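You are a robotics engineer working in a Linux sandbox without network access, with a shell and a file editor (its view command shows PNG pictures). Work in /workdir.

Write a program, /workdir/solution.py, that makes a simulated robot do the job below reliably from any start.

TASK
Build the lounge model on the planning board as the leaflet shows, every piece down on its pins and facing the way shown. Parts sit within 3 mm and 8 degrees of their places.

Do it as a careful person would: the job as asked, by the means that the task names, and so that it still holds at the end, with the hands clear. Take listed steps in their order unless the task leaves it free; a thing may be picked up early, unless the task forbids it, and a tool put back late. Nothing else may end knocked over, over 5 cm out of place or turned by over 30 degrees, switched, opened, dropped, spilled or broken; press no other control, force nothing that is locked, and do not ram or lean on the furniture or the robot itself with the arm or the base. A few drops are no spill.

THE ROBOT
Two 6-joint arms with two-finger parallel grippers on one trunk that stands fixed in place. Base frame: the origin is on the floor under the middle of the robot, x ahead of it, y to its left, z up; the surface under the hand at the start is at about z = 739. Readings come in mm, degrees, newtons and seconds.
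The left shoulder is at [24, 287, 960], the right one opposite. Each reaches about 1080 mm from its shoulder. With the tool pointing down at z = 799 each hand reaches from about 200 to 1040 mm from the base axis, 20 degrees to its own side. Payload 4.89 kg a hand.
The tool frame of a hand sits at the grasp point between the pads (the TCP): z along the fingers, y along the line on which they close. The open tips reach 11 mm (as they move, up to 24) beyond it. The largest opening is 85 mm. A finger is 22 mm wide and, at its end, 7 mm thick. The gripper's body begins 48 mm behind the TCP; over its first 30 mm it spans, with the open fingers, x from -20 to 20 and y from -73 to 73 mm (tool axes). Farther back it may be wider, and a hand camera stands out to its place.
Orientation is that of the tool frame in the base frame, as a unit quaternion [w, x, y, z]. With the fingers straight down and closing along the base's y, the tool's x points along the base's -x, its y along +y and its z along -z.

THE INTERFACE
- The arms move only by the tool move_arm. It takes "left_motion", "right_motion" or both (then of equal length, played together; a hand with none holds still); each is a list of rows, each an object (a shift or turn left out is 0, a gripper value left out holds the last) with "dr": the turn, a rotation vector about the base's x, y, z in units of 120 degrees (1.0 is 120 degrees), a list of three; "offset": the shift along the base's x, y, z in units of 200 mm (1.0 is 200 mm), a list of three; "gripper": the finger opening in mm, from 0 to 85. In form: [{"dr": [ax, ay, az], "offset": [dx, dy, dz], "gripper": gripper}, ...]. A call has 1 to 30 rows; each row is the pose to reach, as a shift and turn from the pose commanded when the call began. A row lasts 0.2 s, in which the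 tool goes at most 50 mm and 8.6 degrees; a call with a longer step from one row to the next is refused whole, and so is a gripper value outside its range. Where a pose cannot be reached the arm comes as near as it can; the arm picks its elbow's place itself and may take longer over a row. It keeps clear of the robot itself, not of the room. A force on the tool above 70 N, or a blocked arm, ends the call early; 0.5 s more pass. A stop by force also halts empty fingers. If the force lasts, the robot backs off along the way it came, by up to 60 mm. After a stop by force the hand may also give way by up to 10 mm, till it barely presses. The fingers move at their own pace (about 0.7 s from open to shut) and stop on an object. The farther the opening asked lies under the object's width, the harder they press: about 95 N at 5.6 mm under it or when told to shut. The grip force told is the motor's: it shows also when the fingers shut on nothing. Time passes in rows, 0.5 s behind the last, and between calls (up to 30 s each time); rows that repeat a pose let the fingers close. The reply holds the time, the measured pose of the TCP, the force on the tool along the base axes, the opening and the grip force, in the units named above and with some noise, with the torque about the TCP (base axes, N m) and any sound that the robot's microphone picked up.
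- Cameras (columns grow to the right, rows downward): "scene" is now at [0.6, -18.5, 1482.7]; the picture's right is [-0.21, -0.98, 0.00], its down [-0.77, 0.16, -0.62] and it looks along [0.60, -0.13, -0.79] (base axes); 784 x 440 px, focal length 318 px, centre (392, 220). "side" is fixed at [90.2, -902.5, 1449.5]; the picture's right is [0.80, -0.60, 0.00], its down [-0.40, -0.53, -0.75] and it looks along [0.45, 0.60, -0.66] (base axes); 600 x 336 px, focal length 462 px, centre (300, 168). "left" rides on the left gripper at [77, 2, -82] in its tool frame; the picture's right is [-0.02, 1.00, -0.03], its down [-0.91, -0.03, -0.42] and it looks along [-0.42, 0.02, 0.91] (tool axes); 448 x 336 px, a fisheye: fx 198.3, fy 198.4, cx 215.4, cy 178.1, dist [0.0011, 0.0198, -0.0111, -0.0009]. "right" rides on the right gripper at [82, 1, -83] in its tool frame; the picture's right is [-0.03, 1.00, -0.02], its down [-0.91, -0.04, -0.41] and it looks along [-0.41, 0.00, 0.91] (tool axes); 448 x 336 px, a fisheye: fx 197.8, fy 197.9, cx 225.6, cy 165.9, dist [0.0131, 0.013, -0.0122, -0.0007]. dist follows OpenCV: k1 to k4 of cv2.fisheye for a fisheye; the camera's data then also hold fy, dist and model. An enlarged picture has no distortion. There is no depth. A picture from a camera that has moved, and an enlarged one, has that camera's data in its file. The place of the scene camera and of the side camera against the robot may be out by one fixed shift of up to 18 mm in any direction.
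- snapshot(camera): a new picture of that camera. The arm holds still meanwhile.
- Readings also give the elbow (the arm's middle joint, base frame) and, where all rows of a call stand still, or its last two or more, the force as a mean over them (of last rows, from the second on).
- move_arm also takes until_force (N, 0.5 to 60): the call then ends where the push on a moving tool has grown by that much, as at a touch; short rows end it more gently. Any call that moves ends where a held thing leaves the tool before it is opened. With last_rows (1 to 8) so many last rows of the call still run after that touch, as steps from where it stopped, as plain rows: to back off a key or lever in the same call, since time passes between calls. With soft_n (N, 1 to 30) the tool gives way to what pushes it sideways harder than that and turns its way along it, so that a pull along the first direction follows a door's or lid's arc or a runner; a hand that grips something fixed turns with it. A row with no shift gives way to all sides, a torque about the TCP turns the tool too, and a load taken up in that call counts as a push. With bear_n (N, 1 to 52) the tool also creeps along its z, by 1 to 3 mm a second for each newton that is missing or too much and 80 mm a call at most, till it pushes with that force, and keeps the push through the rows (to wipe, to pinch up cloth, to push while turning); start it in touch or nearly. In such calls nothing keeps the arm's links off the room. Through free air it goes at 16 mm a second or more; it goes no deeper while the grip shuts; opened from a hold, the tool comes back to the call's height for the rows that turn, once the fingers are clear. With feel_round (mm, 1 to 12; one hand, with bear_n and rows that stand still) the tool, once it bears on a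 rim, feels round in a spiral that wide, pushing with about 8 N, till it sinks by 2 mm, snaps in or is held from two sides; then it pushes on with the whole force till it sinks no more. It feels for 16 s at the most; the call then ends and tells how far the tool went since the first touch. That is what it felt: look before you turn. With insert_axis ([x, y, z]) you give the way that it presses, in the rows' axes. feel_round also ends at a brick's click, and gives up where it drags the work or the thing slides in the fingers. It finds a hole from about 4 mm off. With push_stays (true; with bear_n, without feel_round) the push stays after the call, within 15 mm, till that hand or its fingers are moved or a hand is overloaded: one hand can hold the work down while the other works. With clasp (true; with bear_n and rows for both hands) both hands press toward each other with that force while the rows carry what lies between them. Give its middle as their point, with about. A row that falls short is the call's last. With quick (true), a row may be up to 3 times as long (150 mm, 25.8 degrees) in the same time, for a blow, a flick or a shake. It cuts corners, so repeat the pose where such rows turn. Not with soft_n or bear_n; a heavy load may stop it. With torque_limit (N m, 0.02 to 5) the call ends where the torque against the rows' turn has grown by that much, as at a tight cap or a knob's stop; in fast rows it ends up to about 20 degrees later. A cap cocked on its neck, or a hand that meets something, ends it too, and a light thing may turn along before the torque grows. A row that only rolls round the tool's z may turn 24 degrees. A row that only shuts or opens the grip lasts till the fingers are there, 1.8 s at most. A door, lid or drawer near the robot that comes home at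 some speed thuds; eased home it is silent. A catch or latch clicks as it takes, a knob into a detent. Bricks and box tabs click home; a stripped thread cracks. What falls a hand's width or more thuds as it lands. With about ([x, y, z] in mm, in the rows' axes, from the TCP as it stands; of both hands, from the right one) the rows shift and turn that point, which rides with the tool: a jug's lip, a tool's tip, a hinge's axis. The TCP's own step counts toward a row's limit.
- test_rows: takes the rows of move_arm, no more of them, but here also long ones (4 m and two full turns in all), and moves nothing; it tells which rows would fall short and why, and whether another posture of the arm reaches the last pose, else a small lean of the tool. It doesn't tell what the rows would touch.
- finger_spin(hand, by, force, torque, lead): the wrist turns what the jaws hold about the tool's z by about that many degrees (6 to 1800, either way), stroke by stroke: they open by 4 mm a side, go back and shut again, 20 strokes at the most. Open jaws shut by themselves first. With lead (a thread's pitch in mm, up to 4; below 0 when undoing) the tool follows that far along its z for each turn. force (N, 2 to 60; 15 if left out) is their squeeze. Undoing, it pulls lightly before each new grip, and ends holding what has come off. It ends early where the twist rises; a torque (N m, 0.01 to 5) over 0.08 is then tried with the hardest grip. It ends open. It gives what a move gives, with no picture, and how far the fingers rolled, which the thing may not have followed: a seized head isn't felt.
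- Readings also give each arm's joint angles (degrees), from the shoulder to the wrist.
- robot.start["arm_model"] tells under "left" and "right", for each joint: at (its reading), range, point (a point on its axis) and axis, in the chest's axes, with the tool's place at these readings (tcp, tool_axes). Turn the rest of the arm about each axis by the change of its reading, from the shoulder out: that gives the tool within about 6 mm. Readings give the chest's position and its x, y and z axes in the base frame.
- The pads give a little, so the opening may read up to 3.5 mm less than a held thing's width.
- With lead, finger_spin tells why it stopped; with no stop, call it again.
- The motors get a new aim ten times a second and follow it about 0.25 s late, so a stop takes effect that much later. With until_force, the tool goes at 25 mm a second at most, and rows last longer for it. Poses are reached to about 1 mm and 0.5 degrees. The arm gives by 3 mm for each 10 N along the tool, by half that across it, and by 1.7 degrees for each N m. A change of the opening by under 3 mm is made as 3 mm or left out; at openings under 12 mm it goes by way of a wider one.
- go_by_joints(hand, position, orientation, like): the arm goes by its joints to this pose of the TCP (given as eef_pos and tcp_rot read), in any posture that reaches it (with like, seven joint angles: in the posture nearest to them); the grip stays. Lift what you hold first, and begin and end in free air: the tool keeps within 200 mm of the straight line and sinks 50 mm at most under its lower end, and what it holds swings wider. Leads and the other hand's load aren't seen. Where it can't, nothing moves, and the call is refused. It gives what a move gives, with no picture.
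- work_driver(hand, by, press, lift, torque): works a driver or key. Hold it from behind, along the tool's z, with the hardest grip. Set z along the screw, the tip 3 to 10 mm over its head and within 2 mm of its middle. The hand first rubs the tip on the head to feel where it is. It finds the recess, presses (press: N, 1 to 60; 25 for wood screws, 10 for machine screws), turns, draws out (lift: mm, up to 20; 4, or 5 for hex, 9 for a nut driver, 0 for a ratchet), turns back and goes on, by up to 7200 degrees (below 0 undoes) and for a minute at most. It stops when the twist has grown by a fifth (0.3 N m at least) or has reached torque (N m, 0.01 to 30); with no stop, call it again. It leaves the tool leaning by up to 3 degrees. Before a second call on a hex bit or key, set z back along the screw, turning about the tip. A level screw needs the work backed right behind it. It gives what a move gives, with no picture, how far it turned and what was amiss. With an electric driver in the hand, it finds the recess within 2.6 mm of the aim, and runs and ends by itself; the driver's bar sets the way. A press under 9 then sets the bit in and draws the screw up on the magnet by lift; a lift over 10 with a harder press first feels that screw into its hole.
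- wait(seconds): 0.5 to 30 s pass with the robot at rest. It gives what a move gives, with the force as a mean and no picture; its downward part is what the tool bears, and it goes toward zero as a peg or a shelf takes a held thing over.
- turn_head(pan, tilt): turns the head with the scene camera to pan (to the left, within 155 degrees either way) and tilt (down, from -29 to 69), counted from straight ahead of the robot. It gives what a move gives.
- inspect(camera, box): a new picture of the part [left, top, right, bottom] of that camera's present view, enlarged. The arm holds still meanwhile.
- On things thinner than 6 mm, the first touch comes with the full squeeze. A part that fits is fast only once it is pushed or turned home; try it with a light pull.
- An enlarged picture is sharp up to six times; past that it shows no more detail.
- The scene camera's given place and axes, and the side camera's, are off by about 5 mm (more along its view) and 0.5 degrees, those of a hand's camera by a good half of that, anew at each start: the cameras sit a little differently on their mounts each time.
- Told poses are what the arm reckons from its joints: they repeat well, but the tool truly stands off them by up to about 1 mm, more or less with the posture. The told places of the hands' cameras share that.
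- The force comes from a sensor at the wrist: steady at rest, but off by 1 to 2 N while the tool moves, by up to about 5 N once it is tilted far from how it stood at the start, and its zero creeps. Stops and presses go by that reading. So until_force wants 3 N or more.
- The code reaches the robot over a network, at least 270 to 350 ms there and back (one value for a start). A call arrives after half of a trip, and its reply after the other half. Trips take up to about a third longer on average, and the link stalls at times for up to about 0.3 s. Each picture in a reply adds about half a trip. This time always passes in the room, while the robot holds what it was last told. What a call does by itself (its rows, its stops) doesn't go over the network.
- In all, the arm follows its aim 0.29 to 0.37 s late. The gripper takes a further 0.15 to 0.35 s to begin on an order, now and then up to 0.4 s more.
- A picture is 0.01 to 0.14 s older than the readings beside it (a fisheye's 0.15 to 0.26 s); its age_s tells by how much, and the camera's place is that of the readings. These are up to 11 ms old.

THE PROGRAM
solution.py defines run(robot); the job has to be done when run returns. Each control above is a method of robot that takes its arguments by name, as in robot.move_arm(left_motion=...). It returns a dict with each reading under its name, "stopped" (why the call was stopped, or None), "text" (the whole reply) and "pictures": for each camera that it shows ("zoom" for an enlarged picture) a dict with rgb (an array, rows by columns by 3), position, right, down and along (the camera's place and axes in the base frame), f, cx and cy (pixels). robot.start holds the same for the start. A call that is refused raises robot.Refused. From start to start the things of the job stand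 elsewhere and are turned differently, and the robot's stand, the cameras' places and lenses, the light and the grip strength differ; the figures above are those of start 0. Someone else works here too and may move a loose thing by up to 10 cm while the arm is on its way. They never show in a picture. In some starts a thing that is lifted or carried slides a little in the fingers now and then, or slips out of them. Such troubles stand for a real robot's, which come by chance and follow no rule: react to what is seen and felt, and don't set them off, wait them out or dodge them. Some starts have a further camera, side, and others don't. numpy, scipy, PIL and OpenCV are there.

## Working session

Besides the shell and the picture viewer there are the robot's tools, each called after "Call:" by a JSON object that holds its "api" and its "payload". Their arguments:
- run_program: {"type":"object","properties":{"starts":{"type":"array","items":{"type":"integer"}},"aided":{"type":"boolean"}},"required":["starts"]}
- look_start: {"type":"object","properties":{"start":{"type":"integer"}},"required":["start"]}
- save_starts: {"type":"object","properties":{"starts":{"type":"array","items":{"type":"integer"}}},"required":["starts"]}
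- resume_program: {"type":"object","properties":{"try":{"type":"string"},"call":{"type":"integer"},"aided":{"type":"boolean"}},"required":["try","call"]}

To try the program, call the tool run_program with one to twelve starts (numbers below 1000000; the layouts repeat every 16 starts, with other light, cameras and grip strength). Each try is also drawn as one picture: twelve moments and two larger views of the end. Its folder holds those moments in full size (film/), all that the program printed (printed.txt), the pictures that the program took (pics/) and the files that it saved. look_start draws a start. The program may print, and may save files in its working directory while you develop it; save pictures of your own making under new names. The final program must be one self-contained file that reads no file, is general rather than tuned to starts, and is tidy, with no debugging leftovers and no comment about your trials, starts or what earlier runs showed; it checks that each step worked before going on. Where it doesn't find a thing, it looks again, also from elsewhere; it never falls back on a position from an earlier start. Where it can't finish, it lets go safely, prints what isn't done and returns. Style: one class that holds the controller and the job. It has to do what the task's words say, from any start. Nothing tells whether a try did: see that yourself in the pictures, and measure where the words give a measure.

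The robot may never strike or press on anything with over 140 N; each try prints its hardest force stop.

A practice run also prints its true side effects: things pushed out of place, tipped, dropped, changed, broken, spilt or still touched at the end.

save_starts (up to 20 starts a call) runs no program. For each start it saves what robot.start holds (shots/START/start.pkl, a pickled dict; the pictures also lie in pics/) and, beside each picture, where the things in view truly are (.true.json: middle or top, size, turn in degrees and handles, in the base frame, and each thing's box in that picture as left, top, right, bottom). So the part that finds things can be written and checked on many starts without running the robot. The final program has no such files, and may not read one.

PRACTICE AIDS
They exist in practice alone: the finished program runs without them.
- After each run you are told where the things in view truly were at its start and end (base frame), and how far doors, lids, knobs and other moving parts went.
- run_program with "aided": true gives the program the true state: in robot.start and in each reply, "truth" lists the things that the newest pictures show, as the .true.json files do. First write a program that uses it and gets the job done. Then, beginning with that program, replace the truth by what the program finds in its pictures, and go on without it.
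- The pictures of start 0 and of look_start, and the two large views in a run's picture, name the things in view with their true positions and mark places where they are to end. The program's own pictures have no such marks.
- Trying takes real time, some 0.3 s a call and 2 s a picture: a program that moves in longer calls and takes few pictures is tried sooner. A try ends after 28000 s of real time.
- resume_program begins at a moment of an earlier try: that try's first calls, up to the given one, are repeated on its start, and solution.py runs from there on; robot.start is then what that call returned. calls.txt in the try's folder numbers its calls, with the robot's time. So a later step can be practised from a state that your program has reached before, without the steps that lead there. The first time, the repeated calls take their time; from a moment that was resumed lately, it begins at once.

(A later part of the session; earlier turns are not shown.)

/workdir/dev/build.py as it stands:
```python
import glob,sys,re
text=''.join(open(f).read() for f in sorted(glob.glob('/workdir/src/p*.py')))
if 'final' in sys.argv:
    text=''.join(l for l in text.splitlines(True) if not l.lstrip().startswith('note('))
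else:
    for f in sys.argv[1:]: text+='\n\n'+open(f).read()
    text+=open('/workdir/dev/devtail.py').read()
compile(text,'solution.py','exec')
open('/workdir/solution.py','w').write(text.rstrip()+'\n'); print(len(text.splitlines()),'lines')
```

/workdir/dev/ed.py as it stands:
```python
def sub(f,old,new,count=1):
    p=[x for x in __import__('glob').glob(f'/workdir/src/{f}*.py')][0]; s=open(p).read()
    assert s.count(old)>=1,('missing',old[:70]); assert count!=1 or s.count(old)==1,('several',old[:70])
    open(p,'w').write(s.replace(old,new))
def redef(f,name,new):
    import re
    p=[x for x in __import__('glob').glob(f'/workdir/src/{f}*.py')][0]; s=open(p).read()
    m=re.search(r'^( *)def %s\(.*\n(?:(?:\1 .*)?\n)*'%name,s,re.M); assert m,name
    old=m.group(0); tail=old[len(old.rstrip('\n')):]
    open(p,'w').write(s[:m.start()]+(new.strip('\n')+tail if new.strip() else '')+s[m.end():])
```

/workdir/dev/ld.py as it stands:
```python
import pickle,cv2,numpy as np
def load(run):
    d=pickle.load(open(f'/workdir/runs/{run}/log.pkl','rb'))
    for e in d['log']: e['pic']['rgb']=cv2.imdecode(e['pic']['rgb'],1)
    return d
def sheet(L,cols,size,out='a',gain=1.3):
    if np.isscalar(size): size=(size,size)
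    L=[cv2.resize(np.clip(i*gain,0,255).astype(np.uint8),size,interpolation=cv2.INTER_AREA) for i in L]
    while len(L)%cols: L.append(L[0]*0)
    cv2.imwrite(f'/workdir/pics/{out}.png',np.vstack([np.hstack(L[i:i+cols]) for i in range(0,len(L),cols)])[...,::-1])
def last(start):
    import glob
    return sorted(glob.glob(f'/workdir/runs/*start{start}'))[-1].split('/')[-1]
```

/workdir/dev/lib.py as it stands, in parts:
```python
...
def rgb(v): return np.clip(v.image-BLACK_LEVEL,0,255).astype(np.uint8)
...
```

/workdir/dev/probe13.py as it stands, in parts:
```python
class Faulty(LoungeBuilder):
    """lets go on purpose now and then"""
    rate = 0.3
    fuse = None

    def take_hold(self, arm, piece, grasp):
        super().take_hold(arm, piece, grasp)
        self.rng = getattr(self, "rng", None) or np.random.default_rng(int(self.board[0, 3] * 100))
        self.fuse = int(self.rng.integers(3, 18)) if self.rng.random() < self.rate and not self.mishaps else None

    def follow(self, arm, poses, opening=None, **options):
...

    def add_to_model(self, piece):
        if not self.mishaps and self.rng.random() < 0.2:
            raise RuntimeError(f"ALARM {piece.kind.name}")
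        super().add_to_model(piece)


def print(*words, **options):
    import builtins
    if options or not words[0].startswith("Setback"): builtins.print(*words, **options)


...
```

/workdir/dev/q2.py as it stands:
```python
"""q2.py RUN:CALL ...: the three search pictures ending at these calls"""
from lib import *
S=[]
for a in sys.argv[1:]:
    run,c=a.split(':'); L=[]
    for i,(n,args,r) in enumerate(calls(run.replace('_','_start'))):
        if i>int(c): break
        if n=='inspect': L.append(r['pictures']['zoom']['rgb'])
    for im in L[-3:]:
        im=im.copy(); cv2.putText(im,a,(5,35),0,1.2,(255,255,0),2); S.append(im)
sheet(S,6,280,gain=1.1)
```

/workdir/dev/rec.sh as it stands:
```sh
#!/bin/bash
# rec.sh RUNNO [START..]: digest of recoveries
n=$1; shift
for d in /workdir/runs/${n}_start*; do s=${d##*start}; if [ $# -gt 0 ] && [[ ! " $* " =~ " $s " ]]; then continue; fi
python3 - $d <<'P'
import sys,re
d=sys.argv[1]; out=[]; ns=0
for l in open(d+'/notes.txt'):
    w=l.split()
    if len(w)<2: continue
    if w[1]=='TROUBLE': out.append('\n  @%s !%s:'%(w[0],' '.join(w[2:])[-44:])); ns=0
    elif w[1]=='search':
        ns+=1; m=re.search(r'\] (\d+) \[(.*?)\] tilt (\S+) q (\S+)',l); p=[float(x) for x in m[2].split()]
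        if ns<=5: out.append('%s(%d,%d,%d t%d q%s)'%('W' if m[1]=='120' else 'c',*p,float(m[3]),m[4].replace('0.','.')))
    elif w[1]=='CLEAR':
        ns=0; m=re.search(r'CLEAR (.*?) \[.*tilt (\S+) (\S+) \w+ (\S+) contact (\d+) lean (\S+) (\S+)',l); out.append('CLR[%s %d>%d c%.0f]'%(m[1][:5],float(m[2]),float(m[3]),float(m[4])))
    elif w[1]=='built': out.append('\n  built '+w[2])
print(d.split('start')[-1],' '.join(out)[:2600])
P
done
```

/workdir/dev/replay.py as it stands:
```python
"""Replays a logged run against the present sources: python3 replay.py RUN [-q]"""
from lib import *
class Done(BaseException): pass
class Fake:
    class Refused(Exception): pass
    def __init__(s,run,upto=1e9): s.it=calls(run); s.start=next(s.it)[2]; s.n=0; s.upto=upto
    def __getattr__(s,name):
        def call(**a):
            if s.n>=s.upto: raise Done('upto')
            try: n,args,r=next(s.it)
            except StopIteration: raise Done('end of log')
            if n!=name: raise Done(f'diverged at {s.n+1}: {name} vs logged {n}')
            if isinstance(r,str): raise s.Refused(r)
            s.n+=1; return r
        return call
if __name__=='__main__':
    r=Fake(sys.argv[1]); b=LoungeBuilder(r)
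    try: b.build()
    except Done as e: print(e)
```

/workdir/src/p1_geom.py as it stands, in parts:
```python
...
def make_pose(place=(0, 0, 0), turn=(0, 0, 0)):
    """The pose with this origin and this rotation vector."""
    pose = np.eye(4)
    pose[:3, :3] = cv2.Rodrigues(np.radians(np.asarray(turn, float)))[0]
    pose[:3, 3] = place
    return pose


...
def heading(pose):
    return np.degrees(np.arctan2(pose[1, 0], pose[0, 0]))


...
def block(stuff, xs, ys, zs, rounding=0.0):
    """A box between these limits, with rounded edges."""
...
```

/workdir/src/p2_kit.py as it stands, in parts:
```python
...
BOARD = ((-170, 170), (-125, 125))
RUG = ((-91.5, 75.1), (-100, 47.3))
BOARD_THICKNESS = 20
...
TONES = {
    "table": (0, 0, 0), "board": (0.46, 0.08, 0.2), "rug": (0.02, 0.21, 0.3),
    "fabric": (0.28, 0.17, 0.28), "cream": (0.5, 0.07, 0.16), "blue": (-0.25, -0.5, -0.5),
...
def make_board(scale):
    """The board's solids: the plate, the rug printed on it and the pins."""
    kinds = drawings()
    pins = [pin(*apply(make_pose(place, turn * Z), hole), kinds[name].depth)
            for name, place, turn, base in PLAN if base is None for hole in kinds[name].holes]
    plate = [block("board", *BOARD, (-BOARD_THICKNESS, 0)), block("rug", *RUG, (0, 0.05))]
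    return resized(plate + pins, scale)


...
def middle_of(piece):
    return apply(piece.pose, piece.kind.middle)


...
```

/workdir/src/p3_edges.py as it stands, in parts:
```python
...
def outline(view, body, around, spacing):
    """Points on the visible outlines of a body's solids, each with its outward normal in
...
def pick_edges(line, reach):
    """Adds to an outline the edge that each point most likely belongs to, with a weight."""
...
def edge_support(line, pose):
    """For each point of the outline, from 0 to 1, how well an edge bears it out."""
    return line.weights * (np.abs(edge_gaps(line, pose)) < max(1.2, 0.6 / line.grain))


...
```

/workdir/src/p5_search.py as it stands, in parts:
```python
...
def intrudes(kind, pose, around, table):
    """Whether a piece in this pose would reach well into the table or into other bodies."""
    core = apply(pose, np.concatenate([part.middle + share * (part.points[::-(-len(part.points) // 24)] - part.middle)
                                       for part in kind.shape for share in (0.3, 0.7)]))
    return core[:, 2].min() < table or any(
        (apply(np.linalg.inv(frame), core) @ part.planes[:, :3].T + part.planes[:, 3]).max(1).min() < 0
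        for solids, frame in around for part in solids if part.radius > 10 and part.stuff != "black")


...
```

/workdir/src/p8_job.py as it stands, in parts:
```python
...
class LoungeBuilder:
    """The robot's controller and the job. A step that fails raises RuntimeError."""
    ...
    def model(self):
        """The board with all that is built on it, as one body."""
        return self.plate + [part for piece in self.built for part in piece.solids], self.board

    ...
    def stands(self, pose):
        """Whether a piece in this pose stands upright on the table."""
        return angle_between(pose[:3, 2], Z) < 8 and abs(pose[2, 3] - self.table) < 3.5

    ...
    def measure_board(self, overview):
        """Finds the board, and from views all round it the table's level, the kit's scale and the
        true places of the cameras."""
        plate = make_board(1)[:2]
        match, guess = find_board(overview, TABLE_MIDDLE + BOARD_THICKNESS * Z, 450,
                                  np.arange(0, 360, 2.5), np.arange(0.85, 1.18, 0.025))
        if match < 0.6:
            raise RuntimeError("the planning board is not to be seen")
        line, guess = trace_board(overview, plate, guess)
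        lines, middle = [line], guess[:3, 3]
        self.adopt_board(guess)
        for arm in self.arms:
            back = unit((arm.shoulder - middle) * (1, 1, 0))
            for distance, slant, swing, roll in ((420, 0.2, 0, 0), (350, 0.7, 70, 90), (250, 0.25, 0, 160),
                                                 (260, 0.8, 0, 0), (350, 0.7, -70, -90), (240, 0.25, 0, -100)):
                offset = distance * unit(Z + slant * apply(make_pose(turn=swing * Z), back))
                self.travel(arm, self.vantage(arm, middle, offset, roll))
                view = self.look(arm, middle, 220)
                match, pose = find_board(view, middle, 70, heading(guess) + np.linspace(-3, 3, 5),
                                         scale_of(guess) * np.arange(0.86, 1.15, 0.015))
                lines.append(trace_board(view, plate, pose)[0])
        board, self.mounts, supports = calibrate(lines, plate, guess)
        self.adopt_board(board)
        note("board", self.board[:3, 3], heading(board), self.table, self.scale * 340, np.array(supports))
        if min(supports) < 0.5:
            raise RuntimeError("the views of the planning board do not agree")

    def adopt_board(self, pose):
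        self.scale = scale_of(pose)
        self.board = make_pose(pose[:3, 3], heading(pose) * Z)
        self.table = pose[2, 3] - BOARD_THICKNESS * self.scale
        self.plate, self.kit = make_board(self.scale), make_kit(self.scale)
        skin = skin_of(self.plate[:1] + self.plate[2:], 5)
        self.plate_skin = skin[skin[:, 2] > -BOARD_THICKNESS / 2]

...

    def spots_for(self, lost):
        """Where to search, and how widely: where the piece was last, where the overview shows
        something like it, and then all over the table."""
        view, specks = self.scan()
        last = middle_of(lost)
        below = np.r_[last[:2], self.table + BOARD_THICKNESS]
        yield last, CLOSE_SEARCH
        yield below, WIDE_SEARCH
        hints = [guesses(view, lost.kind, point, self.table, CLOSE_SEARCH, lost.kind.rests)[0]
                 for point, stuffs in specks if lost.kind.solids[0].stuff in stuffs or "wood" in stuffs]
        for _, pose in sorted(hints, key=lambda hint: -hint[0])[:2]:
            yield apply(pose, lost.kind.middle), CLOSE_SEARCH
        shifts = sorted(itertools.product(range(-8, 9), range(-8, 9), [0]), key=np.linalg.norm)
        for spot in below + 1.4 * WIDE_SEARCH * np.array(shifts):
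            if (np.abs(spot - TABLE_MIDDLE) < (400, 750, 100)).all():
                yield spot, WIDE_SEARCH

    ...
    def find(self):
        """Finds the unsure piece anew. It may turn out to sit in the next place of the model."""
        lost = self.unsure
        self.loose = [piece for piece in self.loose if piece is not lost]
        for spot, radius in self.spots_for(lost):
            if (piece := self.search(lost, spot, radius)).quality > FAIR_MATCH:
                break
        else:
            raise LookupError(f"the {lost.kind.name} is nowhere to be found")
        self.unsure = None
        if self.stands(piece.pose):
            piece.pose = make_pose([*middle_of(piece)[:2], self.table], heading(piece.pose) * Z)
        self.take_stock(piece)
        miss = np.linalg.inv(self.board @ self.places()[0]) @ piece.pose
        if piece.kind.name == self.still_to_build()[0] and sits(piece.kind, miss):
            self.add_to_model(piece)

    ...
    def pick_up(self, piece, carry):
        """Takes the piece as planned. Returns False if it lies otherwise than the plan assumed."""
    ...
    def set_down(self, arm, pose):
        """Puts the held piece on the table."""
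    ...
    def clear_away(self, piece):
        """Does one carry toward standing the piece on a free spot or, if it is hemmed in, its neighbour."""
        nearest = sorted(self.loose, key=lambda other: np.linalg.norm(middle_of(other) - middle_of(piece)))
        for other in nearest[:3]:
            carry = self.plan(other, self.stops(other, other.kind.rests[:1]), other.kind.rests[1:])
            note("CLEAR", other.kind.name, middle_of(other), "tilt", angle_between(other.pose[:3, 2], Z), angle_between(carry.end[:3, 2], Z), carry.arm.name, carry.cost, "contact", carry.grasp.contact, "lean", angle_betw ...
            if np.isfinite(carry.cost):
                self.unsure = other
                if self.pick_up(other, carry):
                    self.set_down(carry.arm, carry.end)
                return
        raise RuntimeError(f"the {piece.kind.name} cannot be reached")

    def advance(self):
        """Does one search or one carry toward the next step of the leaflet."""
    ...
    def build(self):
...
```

View /workdir/pics/a.png

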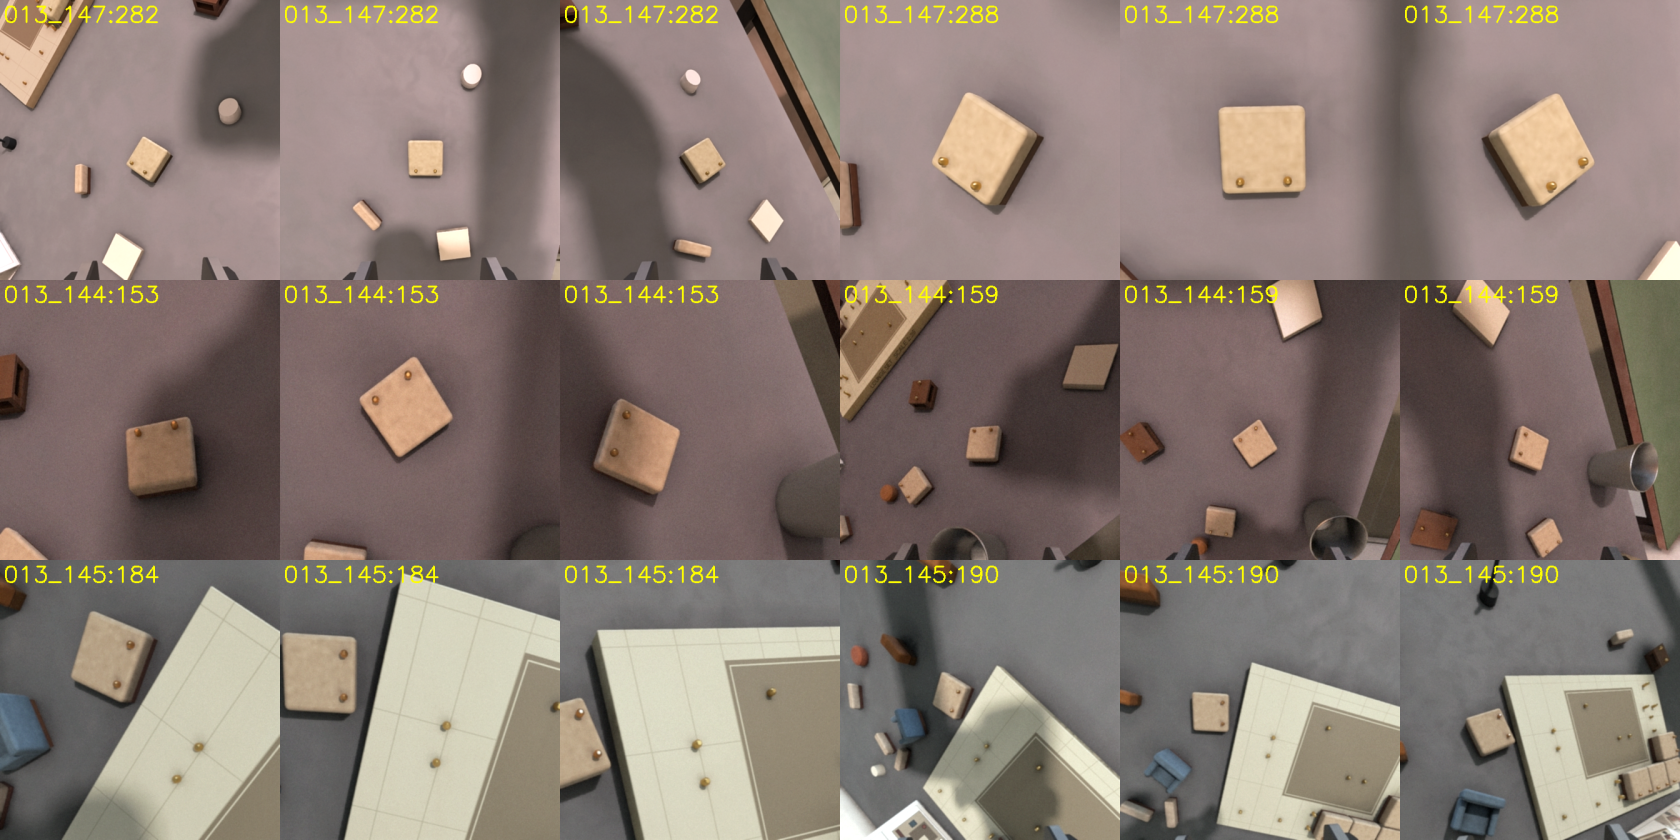

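```bash
cd /workdir/dev && export OMP_NUM_THREADS=1 OPENBLAS_NUM_THREADS=1 && python3 - <<'E'
from ed import *
sub('p5','return core[:, 2].min() < table or any(','return core[:, 2].min() < table - 3 or any(')
sub('p5','.max(1).min() < 0\n','.max(1).min() < -3\n')
sub('p8','''        if self.stands(piece.pose):
            piece.pose = make_pose([*middle_of(piece)[:2], self.table], heading(piece.pose) * Z)
''','''        if self.stands(piece.pose):
            piece.pose = make_pose([*middle_of(piece)[:2], self.table], heading(piece.pose) * Z)
        else:
            piece.lead = 1.0  # which way it faces is looked into once it stands
''')
sub('p8','''                if self.pick_up(other, carry):
                    self.set_down(carry.arm, carry.end)
                return
''','''                if self.pick_up(other, carry):
                    self.set_down(carry.arm, carry.end)
                else:
                    self.unsure = None
                return
''')
E
sed -n '/PLAN 0/,/PLAN 1 /p' ../runs/013_start149/notes.txt | grep -v route | cut -c1-150; head -3 ../runs/013_start149/notes.txt | cut -c1-200;  grep " board" ../runs/013_start149/notes.txt | head -1; timeout 300 python3 replay.py 013_start144 | grep -A1 search | tail -3
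```

```text
82 PLAN 0 corner seat [720.94  62.3 ] left 0.40 True w 53.39 contact 330 lean 0.00
84 look corner seat [ 0.29 -0.09] 0.34 0.78 0.04 0.10
86 look corner seat [-0.13  0.33] -0.17 0.59 0.10 0.15
89 grip 53.20 53.39 47.3 [ 0.06 -0.1  -0.13]
92 track board [ 0.23 -4.37] 0.08 0.73 200
93 pushed [0. 0.] 18.25 [  0.22   1.03 -18.25] [ 0.5   0.09 -1.2 ] True
94 held [ 0.09  0.07 10.69] -0.64 0.79
97 track board [-0.21  0.  ] -0.00 0.74 209
98 pushed [1.5 0. ] 18.25 [ -0.1   -0.09 -18.25] [ 0.11  0.5  -1.2 ] True
99 held [ 0.14  0.21 10.77] -0.27 0.79
102 track board [0.05 0.95] -0.01 0.56 213
103 pushed [-1.5  0. ] 18.15 [ -0.03   0.18 -18.15] [ 0.51  0.59 -0.9 ] True
104 held [ 0.13  0.26 10.67] -0.12 0.79
107 track board [ 0.15 -0.7 ] 0.02 0.73 214
108 pushed [0.  1.5] 18.15 [ -0.33   0.06 -18.15] [ 0.4   0.19 -0.7 ] True
109 held [-0.01 -0.02 10.74] -0.15 0.81
112 track board [-0.02  0.22] -0.01 0.71 200
113 pushed [ 0.  -1.5] 18.15 [ -0.48   0.14 -18.15] [ 0.61  0.49 -1.3 ] True
114 held [-0.29 -0.09 10.94] -0.31 0.78
115 TROUBLE the corner seat does not go down on its pins
127 track board [ 2.71 -2.07] -0.05 0.88 753
133 search corner seat [805.   350.   751.61] 30 [804.59 349.29  17.14] tilt 0.17 q 0.91
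133 found corner seat [804.59 349.29 734.82] 0.06 0.91 0.00
133 PLAN 0 corner seat [804.59 349.29] left 0.22 True w 53.39 contact 330 lean 0.00
135 look corner seat [0.37 0.33] -0.03 0.85 0.00 0.05
137 look corner seat [-0.08 -0.4 ] 0.08 0.78 0.05 0.08
139 grip 53.20 53.39 25.4 [ 0.32 -0.29  0.77]
142 track board [ 0.03 -4.2 ] 0.07 0.74 202
144 stuck 7.45
145 pushed [0. 0.] 7.35 [-0.3   0.65 -7.35] [-0.01 -0.39 -1.5 ] True
146 held [-0.06  0.15  0.1 ] 0.11 0.81
149 track board [0.08 0.3 ] -0.02 0.70 218
151 stuck 4.85
152 pushed [1.5 0. ] 0.05 [ 1.43  0.17 -0.05] [ 3.77 -1.95 -0.2 ] True
153 held [-0.27  0.21  0.78] -0.66 0.97
156 track board [-0.09  0.5 ] -0.02 0.67 264
156 placed corner seat [0.31 2.82] 0.81
156 TROUBLE the corner seat does not seem to sit in its place
163 track board [-0.07  0.39] -0.01 0.84 753
169 search corner seat [726.76 -16.33 772.96] 30 [727.3  -13.27  37.63] tilt 0.35 q 0.65
169 found corner seat [727.32 -13.37 755.66] -90.90 0.65 0.00
169 PLAN 1 seat [410.51  96.81] left 0.07 True w 53.39 contact 350 lean 0.00
50 route 1 -3.00
52 route 1 -3.00
54 route 1 -3.00
75 board [ 639.25 -145.09  756.17] -90.96 734.82 363.03 [0.85 0.97 0.87 1.   1.   0.97 0.99 1.   1.   1.   1.   1.   1.  ]
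```

```bash
cd /workdir/dev && export OMP_NUM_THREADS=1 OPENBLAS_NUM_THREADS=1 && cat > t13.py <<'E'
"""t13.py RUN CALL..: draws the board tracking at these calls"""
from replay import *
import lib
lib.note=lambda *a: None
S=[]; want=[int(a) for a in sys.argv[2:]]
class B(LoungeBuilder):
    def track_board(s,view,around=()):
        before=s.board; super().track_board(view,around)
        if r.n in want:
            for pose in (before,s.board):
                l=pick_edges(outline(view,(s.model()[0],pose),around,3),1); sup=edge_support(l,pose); print(r.n,sup.mean(),(pose-before)[:2,3])
                im=cv2.resize(rgb(view),None,fx=2,fy=2)
                for u,k in zip(l.pixels,sup): cv2.circle(im,(int(u[0]*2+1),int(u[1]*2+1)),2,(0,255,0) if k>.5 else (255,0,0),-1)
                S.append(im)
r=Fake(sys.argv[1],max(want))
try: B(r).build()
except Done as e: print(e)
sheet(S,2,800,gain=1)
E
python3 t13.py 013_start149 92; cat ../runs/01[0-3]_*/notes.txt | grep "track board" | python3 -c "
import sys,re,numpy as np
A=np.array([[float(x) for x in re.sub(r'[\[\]]',' ',l).split()[3:]] for l in sys.stdin]); d=np.hypot(A[:,0],A[:,1]); h=A[:,4]<700
print(len(A),np.percentile(d[h],[50,90,97,99,100]),np.percentile(A[h,3],[0,1,5,50]))"
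```

```text
92 0.6298076923076923 [  0.00   0.00]
92 0.7326669054649239 [  0.23  -4.37]
upto
1209 [0.28089054 0.82870368 1.25126111 2.28053111 4.37604845] [0.47 0.71 0.77 0.88]
```

View /workdir/pics/a.png

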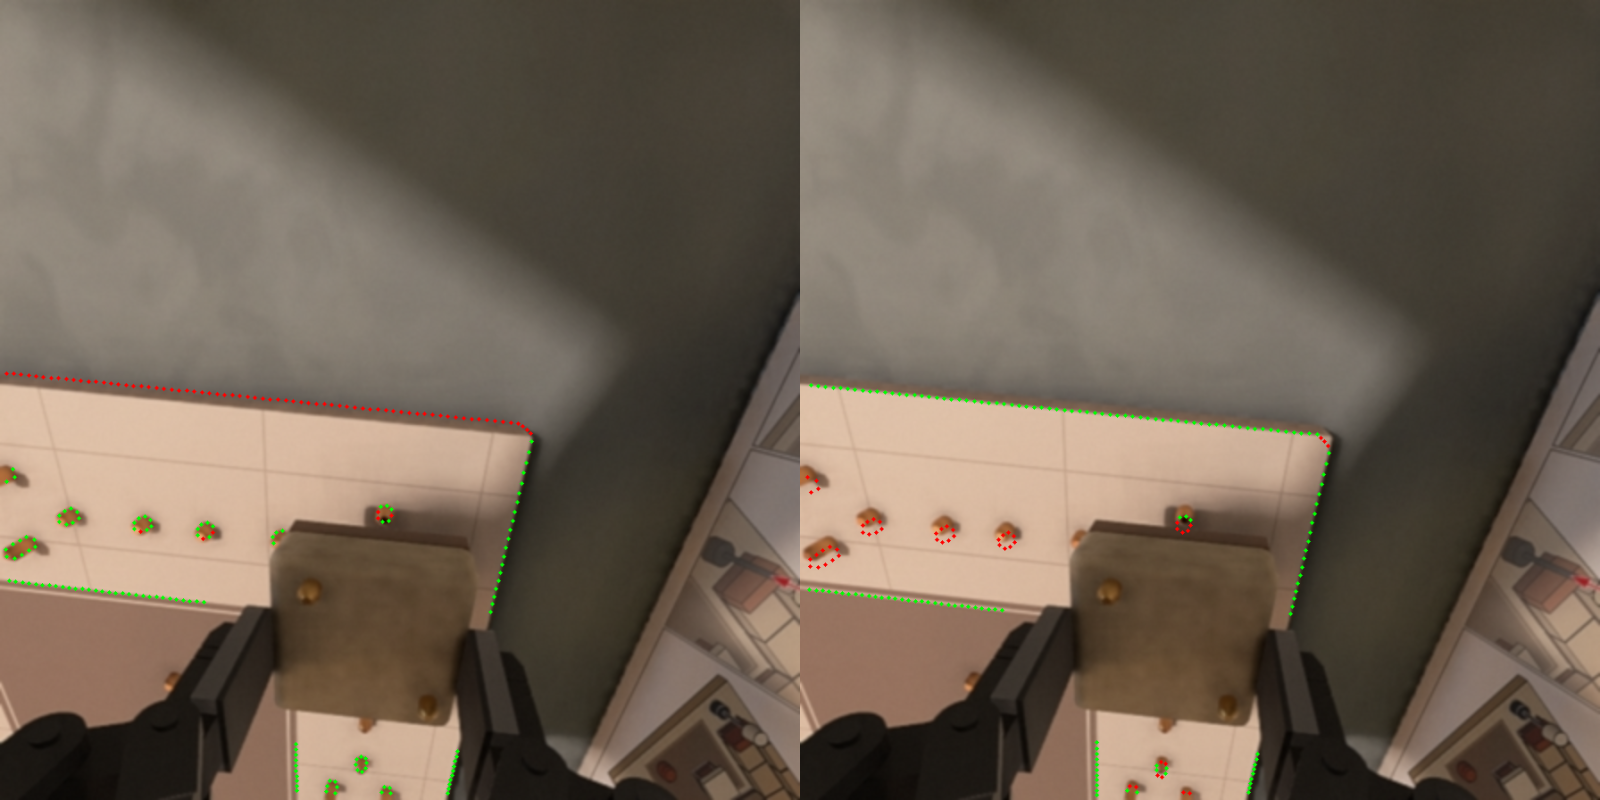

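```bash
cd /workdir/dev && export OMP_NUM_THREADS=1 OPENBLAS_NUM_THREADS=1 && python3 - <<'E'
from ed import *
sub('p2','"board": (0.46, 0.08, 0.2), "rug"','"board": (0.46, 0.08, 0.2), "rim": (0.1, 0.1, 0.22), "rug"')
sub('p2','''"""The board's solids: the plate, the rug printed on it and the pins."""''','''"""The board's solids: the plate, its top, the rug printed on that, and the pins."""''')
sub('p2','''    plate = [block("board", *BOARD, (-BOARD_THICKNESS, 0)), block("rug", *RUG, (0, 0.05))]''','''    plate = [block("rim", *BOARD, (-BOARD_THICKNESS, 0)), block("board", *BOARD, (0, 0.03)),
             block("rug", *RUG, (0, 0.06))]''')
sub('p8','make_board(1)[:2]','make_board(1)[:3]')
sub('p8','self.plate[:1] + self.plate[2:]','self.plate[:1] + self.plate[3:]')
E
cat > t14.py <<'E'
"""t14.py RUN..: calibration and tracking, replayed, against the logged notes"""
from replay import *
import lib,re
for run in sys.argv[1:]:
    N=[]; lib.note=lambda *a: N.append(a)
    r=Fake(run,150); b=LoungeBuilder(r)
    try: b.build()
    except Done as e: pass
    old=[l for l in open(f'/workdir/runs/{run}/notes.txt') if re.match(r'\d+ board',l)][0]
    n=[a for a in N if a[0]=='board'][0]
    print(run,old[9:58],'| new',n[1],'%.2f %.2f %.2f sup %.2f'%(n[2],n[3],n[4],n[5].min()),'tr',' '.join('%.1f'%np.hypot(*a[1]) for a in N if a[0]=='track board'),'| push',[l.split(']')[1].split()[0] for l in open(f'/workdir/runs/{run}/notes.txt') if ' pushed' in l][-6:],flush=True)
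E
(python3 t14.py 013_start149 013_start146 013_start148 011_start135 011_start138 > /tmp/o1 2>&1 & python3 t14.py 011_start139 011_start140 011_start141 011_start142 011_start131 > /tmp/o2 2>&1; wait); cat /tmp/o1 /tmp/o2 | grep -v Setback | tr -d "'"
```

```text
013_start149 [ 639.25 -145.09  756.17] -90.96 734.82 363.03 [0 | new [639.27 -145.09 755.97] -90.96 734.60 363.32 sup 0.83 tr 3.0 0.5 0.3 0.5 0.4 0.2 | push [2.88, -0.05, 0.15, 0.04, 0.25, 0.08]
013_start146 [709.56  51.64 749.76] -79.57 730.42 328.89 [0.89 | new [709.57  51.64 749.39] -79.53 730.01 329.34 sup 0.85 tr 0.1 | push [-1.30, 4.46, -0.06, -0.15, -0.05, -0.09]
013_start148 [695.99  39.15 750.95] -164.51 732.26 317.83 [0.9 | new [695.99  39.19 750.66] -164.53 731.96 317.92 sup 0.85 tr 3.0 0.5 0.1 | push [4.80, 3.50, 0.01, 12.71, -0.10, 0.21]
011_start135 [600.22 -57.86 764.14] 159.53 743.50 350.81 [0.93 | new [600.20 -57.87 763.77] 159.57 743.09 351.58 sup 0.87 tr 0.1 0.3 0.5 1.1 0.5 0.2 0.7 0.7 0.3 0.5 | push [7.36, 0.16, 14.36, -0.04, 12.57, 0.16]
011_start138 [ 725.65 -140.93  752.81] -86.97 733.20 333.32 [0 | new [725.73 -141.04 751.72] -86.95 732.11 333.44 sup 0.87 tr 0.1 0.6 0.2 0.4 0.1 1.8 0.3 1.1 0.4 0.5 | push [-0.36, 0.19, -0.11, -0.21, -0.11, 0.09]
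011_start139 [764.21 -77.7  764.07] -82.85 742.97 358.61 [0.9  | new [764.20 -77.72 764.01] -82.85 742.91 358.71 sup 0.71 tr 0.2 | push [0.75, -0.20, 0.22, 0.11, 0.11, -0.11]
011_start140 [699.82 -59.78 767.19] -78.10 746.65 349.22 [0.89 | new [700.00 -59.97 766.52] -78.08 745.96 349.66 sup 0.83 tr 3.0 0.7 0.1 2.3 | push [0.03, 0.05, 0.15, 0.26, 0.36, -0.03]
011_start141 [630.51 -40.26 770.49] -110.15 749.98 348.80 [0.9 | new [630.75 -40.05 769.57] -110.16 749.02 349.40 sup 0.83 tr 0.1 0.1 0.3 0.2 0.6 0.5 0.4 0.8 0.4 0.4 | push [0.29, 4.78, -0.42, -0.12, 0.38, -0.03]
011_start142 [ 823.49 -123.56  760.11] -104.78 739.97 342.40 [ | new [823.41 -123.56 760.05] -104.78 739.88 342.99 sup 0.82 tr 0.0 0.5 0.2 | push [0.40, -0.04, -0.04, 0.06, -0.14, -0.30]
Traceback (most recent call last):
  File "/workdir/dev/t14.py", line 10, in <module>
    n=[a for a in N if a[0]==board][0]
      ~~~~~~~~~~~~~~~~~~~~~~~~~~~~~~~^^^
IndexError: list index out of range
```

```bash
cd /workdir/dev && python3 - <<'E'
s=open('probe13.py').read()
s=s.replace("rate = 0.3","rate = 0.4").replace("integers(3, 18)","integers(5, 20)").replace("random() < 0.2:","random() < 0.1:")
s=s.replace("    def add_to_model","    def spots_for(self, lost):\n        return itertools.islice(super().spots_for(lost), 9)\n\n    def add_to_model")
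open('probe13.py','w').write(s)
E
python3 build.py probe13.py
```

```text
1824 lines
```

Call:
{"api": "run_program", "payload": {"starts": [150,151,152,153,154,155,156,157], "aided": true}}

```text
start 150: the program ran to its end; ended at 2155 s after 866 calls; force stops 0; side effects: none; picture: runs/014_start150/film.png
truly, at the start (base frame, mm): planning board middle [625.0, -59.0, 766.0], turned -93.0 degrees; model seat middle [667.0, -490.0, 765.0], turned 70.0 degrees; model backrest middle [433.0, -471.0, 761.0], turned 8.0 degrees; model seat middle [596.0, 225.0, 765.0], turned 149.0 degrees; model corner backrest middle [564.0, -429.0, 761.0], turned 122.0 degrees; model backrest middle [390.0, 229.0, 761.0], turned -120.0 degrees; model seat middle [739.0, 181.0, 765.0], turned 106.0 degrees; model backrest middle [544.0, -535.0, 761.0], turned 130.0 degrees; model table top middle [479.0, 336.0, 753.0], turned 151.0 degrees; model seat middle [742.0, 304.0, 765.0], turned 87.0 degrees; model backrest middle [399.0, 0.0, 761.0], turned 111.0 degrees; model corner seat middle [615.0, 447.0, 765.0], turned -103.0 degrees; model lamp stand middle [424.0, -151.0, 790.0], turned 3.0 degrees; model armrest middle [725.0, -613.0, 768.0], turned -164.0 degrees; model armrest middle [557.0, -370.0, 768.0], turned 68.0 degrees; model table frame middle [304.0, 321.0, 764.0], turned -67.0 degrees
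truly, at the end (base frame, mm): planning board middle [625.0, -59.0, 766.0], turned -93.0 degrees; model seat middle [663.0, 75.0, 786.0], turned -3.0 degrees; model backrest middle [735.0, 14.0, 810.0], turned 87.0 degrees; model seat middle [716.0, 16.0, 786.0], turned -93.0 degrees; model corner backrest middle [720.0, 71.0, 810.0], turned -93.0 degrees; model backrest middle [665.0, 93.0, 810.0], turned 177.0 degrees; model seat middle [607.0, 77.0, 786.0], turned -3.0 degrees; model backrest middle [608.0, 96.0, 810.0], turned -3.0 degrees; model table top middle [619.0, -21.0, 800.0], turned 87.0 degrees; model seat middle [713.0, -40.0, 786.0], turned -93.0 degrees; model backrest middle [733.0, -42.0, 810.0], turned 87.0 degrees; model corner seat middle [719.0, 71.0, 786.0], turned -93.0 degrees; model lamp stand middle [523.0, 82.0, 812.0], turned 18.0 degrees; model armrest middle [711.0, -77.0, 790.0], turned 177.0 degrees; model armrest middle [570.0, 79.0, 790.0], turned 87.0 degrees; model table frame middle [618.0, -21.0, 785.0], turned -94.0 degrees
The lounge is built.
real 2311 cpu 644 calls 866

start 151: the program ran to its end; ended at 1610 s after 687 calls; force stops 0; side effects: none; picture: runs/014_start151/film.png
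truly, at the start (base frame, mm): planning board middle [600.0, -57.0, 761.0], turned 159.0 degrees; model seat middle [956.0, 387.0, 760.0], turned 80.0 degrees; model backrest middle [620.0, -279.0, 756.0], turned -171.0 degrees; model seat middle [626.0, 336.0, 760.0], turned 78.0 degrees; model corner backrest middle [793.0, -481.0, 756.0], turned -8.0 degrees; model backrest middle [497.0, -393.0, 756.0], turned 123.0 degrees; model seat middle [808.0, 159.0, 760.0], turned -151.0 degrees; model backrest middle [421.0, -319.0, 756.0], turned 8.0 degrees; model table top middle [749.0, 459.0, 749.0], turned -162.0 degrees; model seat middle [734.0, 344.0, 760.0], turned 63.0 degrees; model backrest middle [623.0, 204.0, 756.0], turned 111.0 degrees; model corner seat middle [450.0, -476.0, 760.0], turned 151.0 degrees; model lamp stand middle [864.0, -411.0, 784.0], turned -122.0 degrees; model armrest middle [846.0, -100.0, 763.0], turned 72.0 degrees; model armrest middle [545.0, -329.0, 763.0], turned 87.0 degrees; model table frame middle [750.0, -323.0, 758.0], turned 128.0 degrees
truly, at the end (base frame, mm): planning board middle [600.0, -57.0, 761.0], turned 159.0 degrees; model seat middle [593.0, -143.0, 780.0], turned 160.0 degrees; model backrest middle [636.0, -178.0, 803.0], turned 160.0 degrees; model seat middle [729.0, -80.0, 780.0], turned -110.0 degrees; model corner backrest middle [692.0, -181.0, 803.0], turned 160.0 degrees; model backrest middle [728.0, -137.0, 803.0], turned -110.0 degrees; model seat middle [642.0, -162.0, 780.0], turned 160.0 degrees; model backrest middle [586.0, -160.0, 803.0], turned -20.0 degrees; model table top middle [636.0, -62.0, 793.0], turned 159.0 degrees; model seat middle [711.0, -131.0, 780.0], turned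 -111.0 degrees; model backrest middle [746.0, -87.0, 803.0], turned 70.0 degrees; model corner seat middle [692.0, -181.0, 780.0], turned 160.0 degrees; model lamp stand middle [758.0, -5.0, 805.0], turned -107.0 degrees; model armrest middle [742.0, -47.0, 784.0], turned 160.0 degrees; model armrest middle [559.0, -130.0, 784.0], turned -110.0 degrees; model table frame middle [637.0, -62.0, 779.0], turned 159.0 degrees
The lounge is built.
real 1702 cpu 319 calls 687

start 152: the program ran to its end; ended at 1542 s after 626 calls; force stops 0; side effects: none; picture: runs/014_start152/film.png
truly, at the start (base frame, mm): planning board middle [854.0, -41.0, 760.0], turned -83.0 degrees; model seat middle [860.0, 393.0, 759.0], turned -92.0 degrees; model backrest middle [973.0, -234.0, 756.0], turned 51.0 degrees; model seat middle [1041.0, -291.0, 759.0], turned 24.0 degrees; model corner backrest middle [720.0, 230.0, 756.0], turned 167.0 degrees; model backrest middle [891.0, 285.0, 756.0], turned -76.0 degrees; model seat middle [668.0, 146.0, 759.0], turned 13.0 degrees; model backrest middle [650.0, -146.0, 756.0], turned -109.0 degrees; model table top middle [619.0, 377.0, 749.0], turned 83.0 degrees; model seat middle [1010.0, 351.0, 759.0], turned 168.0 degrees; model backrest middle [1039.0, -366.0, 756.0], turned -155.0 degrees; model corner seat middle [581.0, -31.0, 759.0], turned -6.0 degrees; model lamp stand middle [793.0, -323.0, 782.0], turned 141.0 degrees; model armrest middle [826.0, -280.0, 762.0], turned -175.0 degrees; model armrest middle [721.0, -355.0, 762.0], turned -88.0 degrees; model table frame middle [573.0, 58.0, 758.0], turned 9.0 degrees
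truly, at the end (base frame, mm): planning board middle [854.0, -40.0, 760.0], turned -83.0 degrees; model seat middle [923.0, 40.0, 778.0], turned -83.0 degrees; model backrest middle [865.0, 100.0, 800.0], turned 7.0 degrees; model seat middle [867.0, 83.0, 778.0], turned 8.0 degrees; model corner backrest middle [917.0, 89.0, 800.0], turned -83.0 degrees; model backrest middle [945.0, -7.0, 800.0], turned -83.0 degrees; model seat middle [928.0, -10.0, 778.0], turned -83.0 degrees; model backrest middle [940.0, 42.0, 800.0], turned -83.0 degrees; model table top middle [842.0, -7.0, 790.0], turned 97.0 degrees; model seat middle [818.0, 77.0, 778.0], turned 7.0 degrees; model backrest middle [815.0, 94.0, 800.0], turned -173.0 degrees; model corner seat middle [917.0, 89.0, 778.0], turned -83.0 degrees; model lamp stand middle [742.0, 69.0, 801.0], turned 165.0 degrees; model armrest middle [785.0, 73.0, 782.0], turned -83.0 degrees; model armrest middle [932.0, -43.0, 782.0], turned 7.0 degrees; model table frame middle [842.0, -7.0, 777.0], turned -83.0 degrees
The lounge is built.
real 1642 cpu 336 calls 626

start 153: the program ran to its end; ended at 2036 s after 774 calls; force stops 0; side effects: none; picture: runs/014_start153/film.png
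truly, at the start (base frame, mm): planning board middle [703.0, -95.0, 756.0], turned -94.0 degrees; model seat middle [514.0, 208.0, 754.0], turned -10.0 degrees; model backrest middle [853.0, -406.0, 751.0], turned 100.0 degrees; model seat middle [517.0, 386.0, 754.0], turned 167.0 degrees; model corner backrest middle [578.0, 193.0, 751.0], turned 171.0 degrees; model backrest middle [599.0, -358.0, 751.0], turned -64.0 degrees; model seat middle [896.0, 222.0, 754.0], turned 129.0 degrees; model backrest middle [348.0, -207.0, 751.0], turned -161.0 degrees; model table top middle [643.0, 400.0, 743.0], turned -107.0 degrees; model seat middle [650.0, 251.0, 754.0], turned -159.0 degrees; model backrest middle [667.0, 130.0, 751.0], turned -75.0 degrees; model corner seat middle [386.0, -136.0, 754.0], turned -120.0 degrees; model lamp stand middle [608.0, -582.0, 778.0], turned -70.0 degrees; model armrest middle [453.0, -292.0, 758.0], turned 127.0 degrees; model armrest middle [462.0, -153.0, 758.0], turned 83.0 degrees; model table frame middle [543.0, -416.0, 753.0], turned 93.0 degrees
truly, at the end (base frame, mm): planning board middle [701.0, -96.0, 756.0], turned -94.0 degrees; model seat middle [784.0, -79.0, 774.0], turned -94.0 degrees; model backrest middle [688.0, 51.0, 797.0], turned -4.0 degrees; model seat middle [687.0, 33.0, 774.0], turned -4.0 degrees; model corner backrest middle [793.0, 26.0, 797.0], turned -94.0 degrees; model backrest middle [802.0, -81.0, 797.0], turned 86.0 degrees; model seat middle [739.0, 29.0, 774.0], turned -3.0 degrees; model backrest middle [806.0, -28.0, 797.0], turned -94.0 degrees; model table top middle [643.0, 400.0, 743.0], turned -107.0 degrees; model seat middle [788.0, -27.0, 774.0], turned -94.0 degrees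; model backrest middle [740.0, 47.0, 797.0], turned -4.0 degrees; model corner seat middle [792.0, 26.0, 774.0], turned -94.0 degrees; model lamp stand middle [608.0, -582.0, 778.0], turned -70.0 degrees; model armrest middle [781.0, -114.0, 778.0], turned 175.0 degrees; model armrest middle [652.0, 36.0, 778.0], turned 86.0 degrees; model table frame middle [696.0, -60.0, 773.0], turned -94.0 degrees
Giving up: the table top is nowhere to be found.
Not done: table top, pouffe, sideboard, armchair, lamp stand, lamp shade.
real 2133 cpu 544 calls 774

start 154: the program ran to its end; ended at 1595 s after 649 calls; force stops 0; side effects: none; picture: runs/014_start154/film.png
truly, at the start (base frame, mm): planning board middle [726.0, -141.0, 748.0], turned -87.0 degrees; model seat middle [834.0, -454.0, 747.0], turned 152.0 degrees; model backrest middle [465.0, -540.0, 744.0], turned -56.0 degrees; model seat middle [498.0, 166.0, 747.0], turned -99.0 degrees; model corner backrest middle [874.0, 104.0, 744.0], turned 75.0 degrees; model backrest middle [614.0, -596.0, 744.0], turned -108.0 degrees; model seat middle [945.0, 189.0, 747.0], turned 55.0 degrees; model backrest middle [836.0, -605.0, 744.0], turned -48.0 degrees; model table top middle [640.0, 105.0, 737.0], turned 97.0 degrees; model seat middle [811.0, 180.0, 747.0], turned -34.0 degrees; model backrest middle [756.0, -645.0, 744.0], turned -77.0 degrees; model corner seat middle [683.0, 320.0, 747.0], turned -60.0 degrees; model lamp stand middle [400.0, -410.0, 770.0], turned 112.0 degrees; model armrest middle [790.0, 99.0, 750.0], turned -101.0 degrees; model armrest middle [483.0, -222.0, 750.0], turned -8.0 degrees; model table frame middle [524.0, -69.0, 746.0], turned -10.0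 degrees
truly, at the end (base frame, mm): planning board middle [726.0, -141.0, 748.0], turned -87.0 degrees; model seat middle [803.0, -115.0, 767.0], turned -87.0 degrees; model backrest middle [696.0, -3.0, 788.0], turned 3.0 degrees; model seat middle [747.0, -18.0, 767.0], turned 3.0 degrees; model corner backrest middle [798.0, -14.0, 788.0], turned -87.0 degrees; model backrest middle [746.0, 0.0, 788.0], turned 3.0 degrees; model seat middle [696.0, -20.0, 767.0], turned 3.0 degrees; model backrest middle [816.0, -64.0, 788.0], turned 93.0 degrees; model table top middle [715.0, -107.0, 779.0], turned 93.0 degrees; model seat middle [800.0, -65.0, 767.0], turned -87.0 degrees; model backrest middle [820.0, -115.0, 788.0], turned 93.0 degrees; model corner seat middle [797.0, -15.0, 767.0], turned -87.0 degrees; model lamp stand middle [620.0, -24.0, 790.0], turned 152.0 degrees; model armrest middle [663.0, -22.0, 770.0], turned -87.0 degrees; model armrest middle [805.0, -149.0, 770.0], turned 3.0 degrees; model table frame middle [715.0, -107.0, 766.0], turned -87.0 degrees
The lounge is built.
real 1823 cpu 426 calls 649

start 155: the program ran to its end; ended at 1336 s after 559 calls; force stops 0; side effects: none; picture: runs/014_start155/film.png
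truly, at the start (base frame, mm): planning board middle [763.0, -78.0, 760.0], turned -83.0 degrees; model seat middle [748.0, 193.0, 758.0], turned -107.0 degrees; model backrest middle [814.0, -344.0, 755.0], turned -114.0 degrees; model seat middle [440.0, 207.0, 758.0], turned -133.0 degrees; model corner backrest middle [770.0, 387.0, 755.0], turned -117.0 degrees; model backrest middle [528.0, -208.0, 755.0], turned -48.0 degrees; model seat middle [583.0, 411.0, 758.0], turned 163.0 degrees; model backrest middle [547.0, -9.0, 755.0], turned 45.0 degrees; model table top middle [520.0, 291.0, 747.0], turned -15.0 degrees; model seat middle [644.0, -451.0, 758.0], turned 63.0 degrees; model backrest middle [920.0, -318.0, 755.0], turned -63.0 degrees; model corner seat middle [849.0, 172.0, 758.0], turned 104.0 degrees; model lamp stand middle [469.0, -310.0, 783.0], turned -150.0 degrees; model armrest middle [748.0, -454.0, 762.0], turned 112.0 degrees; model armrest middle [825.0, -483.0, 762.0], turned 11.0 degrees; model table frame middle [537.0, -490.0, 757.0], turned 140.0 degrees
truly, at the end (base frame, mm): planning board middle [763.0, -78.0, 760.0], turned -83.0 degrees; model seat middle [844.0, -44.0, 779.0], turned -83.0 degrees; model backrest middle [720.0, 69.0, 802.0], turned -173.0 degrees; model seat middle [837.0, 10.0, 779.0], turned -83.0 degrees; model corner backrest middle [831.0, 64.0, 802.0], turned -83.0 degrees; model backrest middle [856.0, 12.0, 802.0], turned -83.0 degrees; model seat middle [777.0, 57.0, 779.0], turned 7.0 degrees; model backrest middle [863.0, -42.0, 802.0], turned 97.0 degrees; model table top middle [750.0, -42.0, 792.0], turned -83.0 degrees; model seat middle [722.0, 50.0, 779.0], turned 7.0 degrees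; model backrest middle [775.0, 75.0, 802.0], turned 7.0 degrees; model corner seat middle [830.0, 63.0, 779.0], turned -83.0 degrees; model lamp stand middle [640.0, 40.0, 804.0], turned -116.0 degrees; model armrest middle [687.0, 46.0, 783.0], turned -83.0 degrees; model armrest middle [848.0, -80.0, 783.0], turned 7.0 degrees; model table frame middle [750.0, -42.0, 778.0], turned -83.0 degrees
The lounge is built.
real 1439 cpu 275 calls 559

start 156: the program ran to its end; ended at 1662 s after 657 calls; force stops 0; side effects: none; picture: runs/014_start156/film.png
truly, at the start (base frame, mm): planning board middle [700.0, -61.0, 764.0], turned -78.0 degrees; model seat middle [716.0, 179.0, 762.0], turned 119.0 degrees; model backrest middle [788.0, -429.0, 759.0], turned -3.0 degrees; model seat middle [502.0, 167.0, 762.0], turned 170.0 degrees; model corner backrest middle [470.0, 104.0, 759.0], turned 160.0 degrees; model backrest middle [649.0, -384.0, 759.0], turned 50.0 degrees; model seat middle [606.0, -344.0, 762.0], turned 180.0 degrees; model backrest middle [470.0, -479.0, 759.0], turned -178.0 degrees; model table top middle [587.0, 180.0, 752.0], turned 86.0 degrees; model seat middle [811.0, -347.0, 762.0], turned 102.0 degrees; model backrest middle [654.0, -483.0, 759.0], turned -70.0 degrees; model corner seat middle [861.0, 173.0, 762.0], turned -160.0 degrees; model lamp stand middle [788.0, -508.0, 787.0], turned -178.0 degrees; model armrest middle [371.0, -395.0, 766.0], turned 28.0 degrees; model armrest middle [532.0, -115.0, 766.0], turned -58.0 degrees; model table frame middle [806.0, 415.0, 761.0], turned -126.0 degrees
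truly, at the end (base frame, mm): planning board middle [700.0, -61.0, 764.0], turned -78.0 degrees; model seat middle [702.0, 71.0, 783.0], turned 12.0 degrees; model backrest middle [708.0, 29.0, 775.0], turned 6.0 degrees; model seat middle [650.0, 61.0, 783.0], turned 12.0 degrees; model corner backrest middle [755.0, 82.0, 806.0], turned -78.0 degrees; model backrest middle [793.0, -17.0, 806.0], turned 102.0 degrees; model seat middle [765.0, 30.0, 783.0], turned -78.0 degrees; model backrest middle [470.0, -479.0, 759.0], turned -178.0 degrees; model table top middle [456.0, -50.0, 752.0], turned 30.0 degrees; model seat middle [776.0, -21.0, 783.0], turned -78.0 degrees; model backrest middle [783.0, 34.0, 806.0], turned 102.0 degrees; model corner seat middle [755.0, 82.0, 783.0], turned -78.0 degrees; model lamp stand middle [788.0, -508.0, 787.0], turned -178.0 degrees; model armrest middle [616.0, 53.0, 787.0], turned 102.0 degrees; model armrest middle [784.0, -56.0, 787.0], turned 12.0 degrees; model table frame middle [806.0, 415.0, 761.0], turned -126.0 degrees
Not done: backrest, backrest, table frame, table top, pouffe, sideboard, armchair, lamp stand, lamp shade.
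real 1836 cpu 501 calls 657

start 157: the program ran to its end; ended at 1990 s after 786 calls; force stops 0; side effects: none; picture: runs/014_start157/film.png
truly, at the start (base frame, mm): planning board middle [631.0, -40.0, 766.0], turned -110.0 degrees; model seat middle [765.0, 201.0, 764.0], turned -16.0 degrees; model backrest middle [654.0, -385.0, 761.0], turned -142.0 degrees; model seat middle [367.0, 34.0, 764.0], turned 82.0 degrees; model corner backrest middle [513.0, -561.0, 761.0], turned -165.0 degrees; model backrest middle [741.0, -281.0, 761.0], turned -5.0 degrees; model seat middle [776.0, 288.0, 764.0], turned 0.0 degrees; model backrest middle [736.0, -415.0, 761.0], turned 100.0 degrees; model table top middle [488.0, 185.0, 754.0], turned -125.0 degrees; model seat middle [857.0, -387.0, 764.0], turned 75.0 degrees; model backrest middle [632.0, 301.0, 761.0], turned -69.0 degrees; model corner seat middle [713.0, 449.0, 764.0], turned -175.0 degrees; model lamp stand middle [513.0, -358.0, 788.0], turned -31.0 degrees; model armrest middle [701.0, -578.0, 768.0], turned 99.0 degrees; model armrest middle [410.0, -61.0, 768.0], turned 145.0 degrees; model table frame middle [491.0, 287.0, 763.0], turned 45.0 degrees
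truly, at the end (base frame, mm): planning board middle [631.0, -40.0, 766.0], turned -110.0 degrees; model seat middle [734.0, 3.0, 785.0], turned -110.0 degrees; model backrest middle [660.0, 105.0, 807.0], turned -20.0 degrees; model seat middle [716.0, -47.0, 785.0], turned -111.0 degrees; model corner backrest middle [753.0, 52.0, 807.0], turned -110.0 degrees; model backrest middle [751.0, -4.0, 807.0], turned 70.0 degrees; model seat middle [653.0, 88.0, 785.0], turned -21.0 degrees; model backrest middle [733.0, -54.0, 807.0], turned -110.0 degrees; model table top middle [636.0, -4.0, 798.0], turned -110.0 degrees; model seat middle [703.0, 70.0, 785.0], turned -20.0 degrees; model backrest middle [708.0, 87.0, 807.0], turned -20.0 degrees; model corner seat middle [752.0, 52.0, 785.0], turned -110.0 degrees; model lamp stand middle [578.0, 116.0, 809.0], turned 91.0 degrees; model armrest middle [620.0, 100.0, 788.0], turned -110.0 degrees; model armrest middle [704.0, -81.0, 788.0], turned 160.0 degrees; model table frame middle [636.0, -4.0, 784.0], turned -111.0 degrees
The lounge is built.
real 2168 cpu 603 calls 786
```

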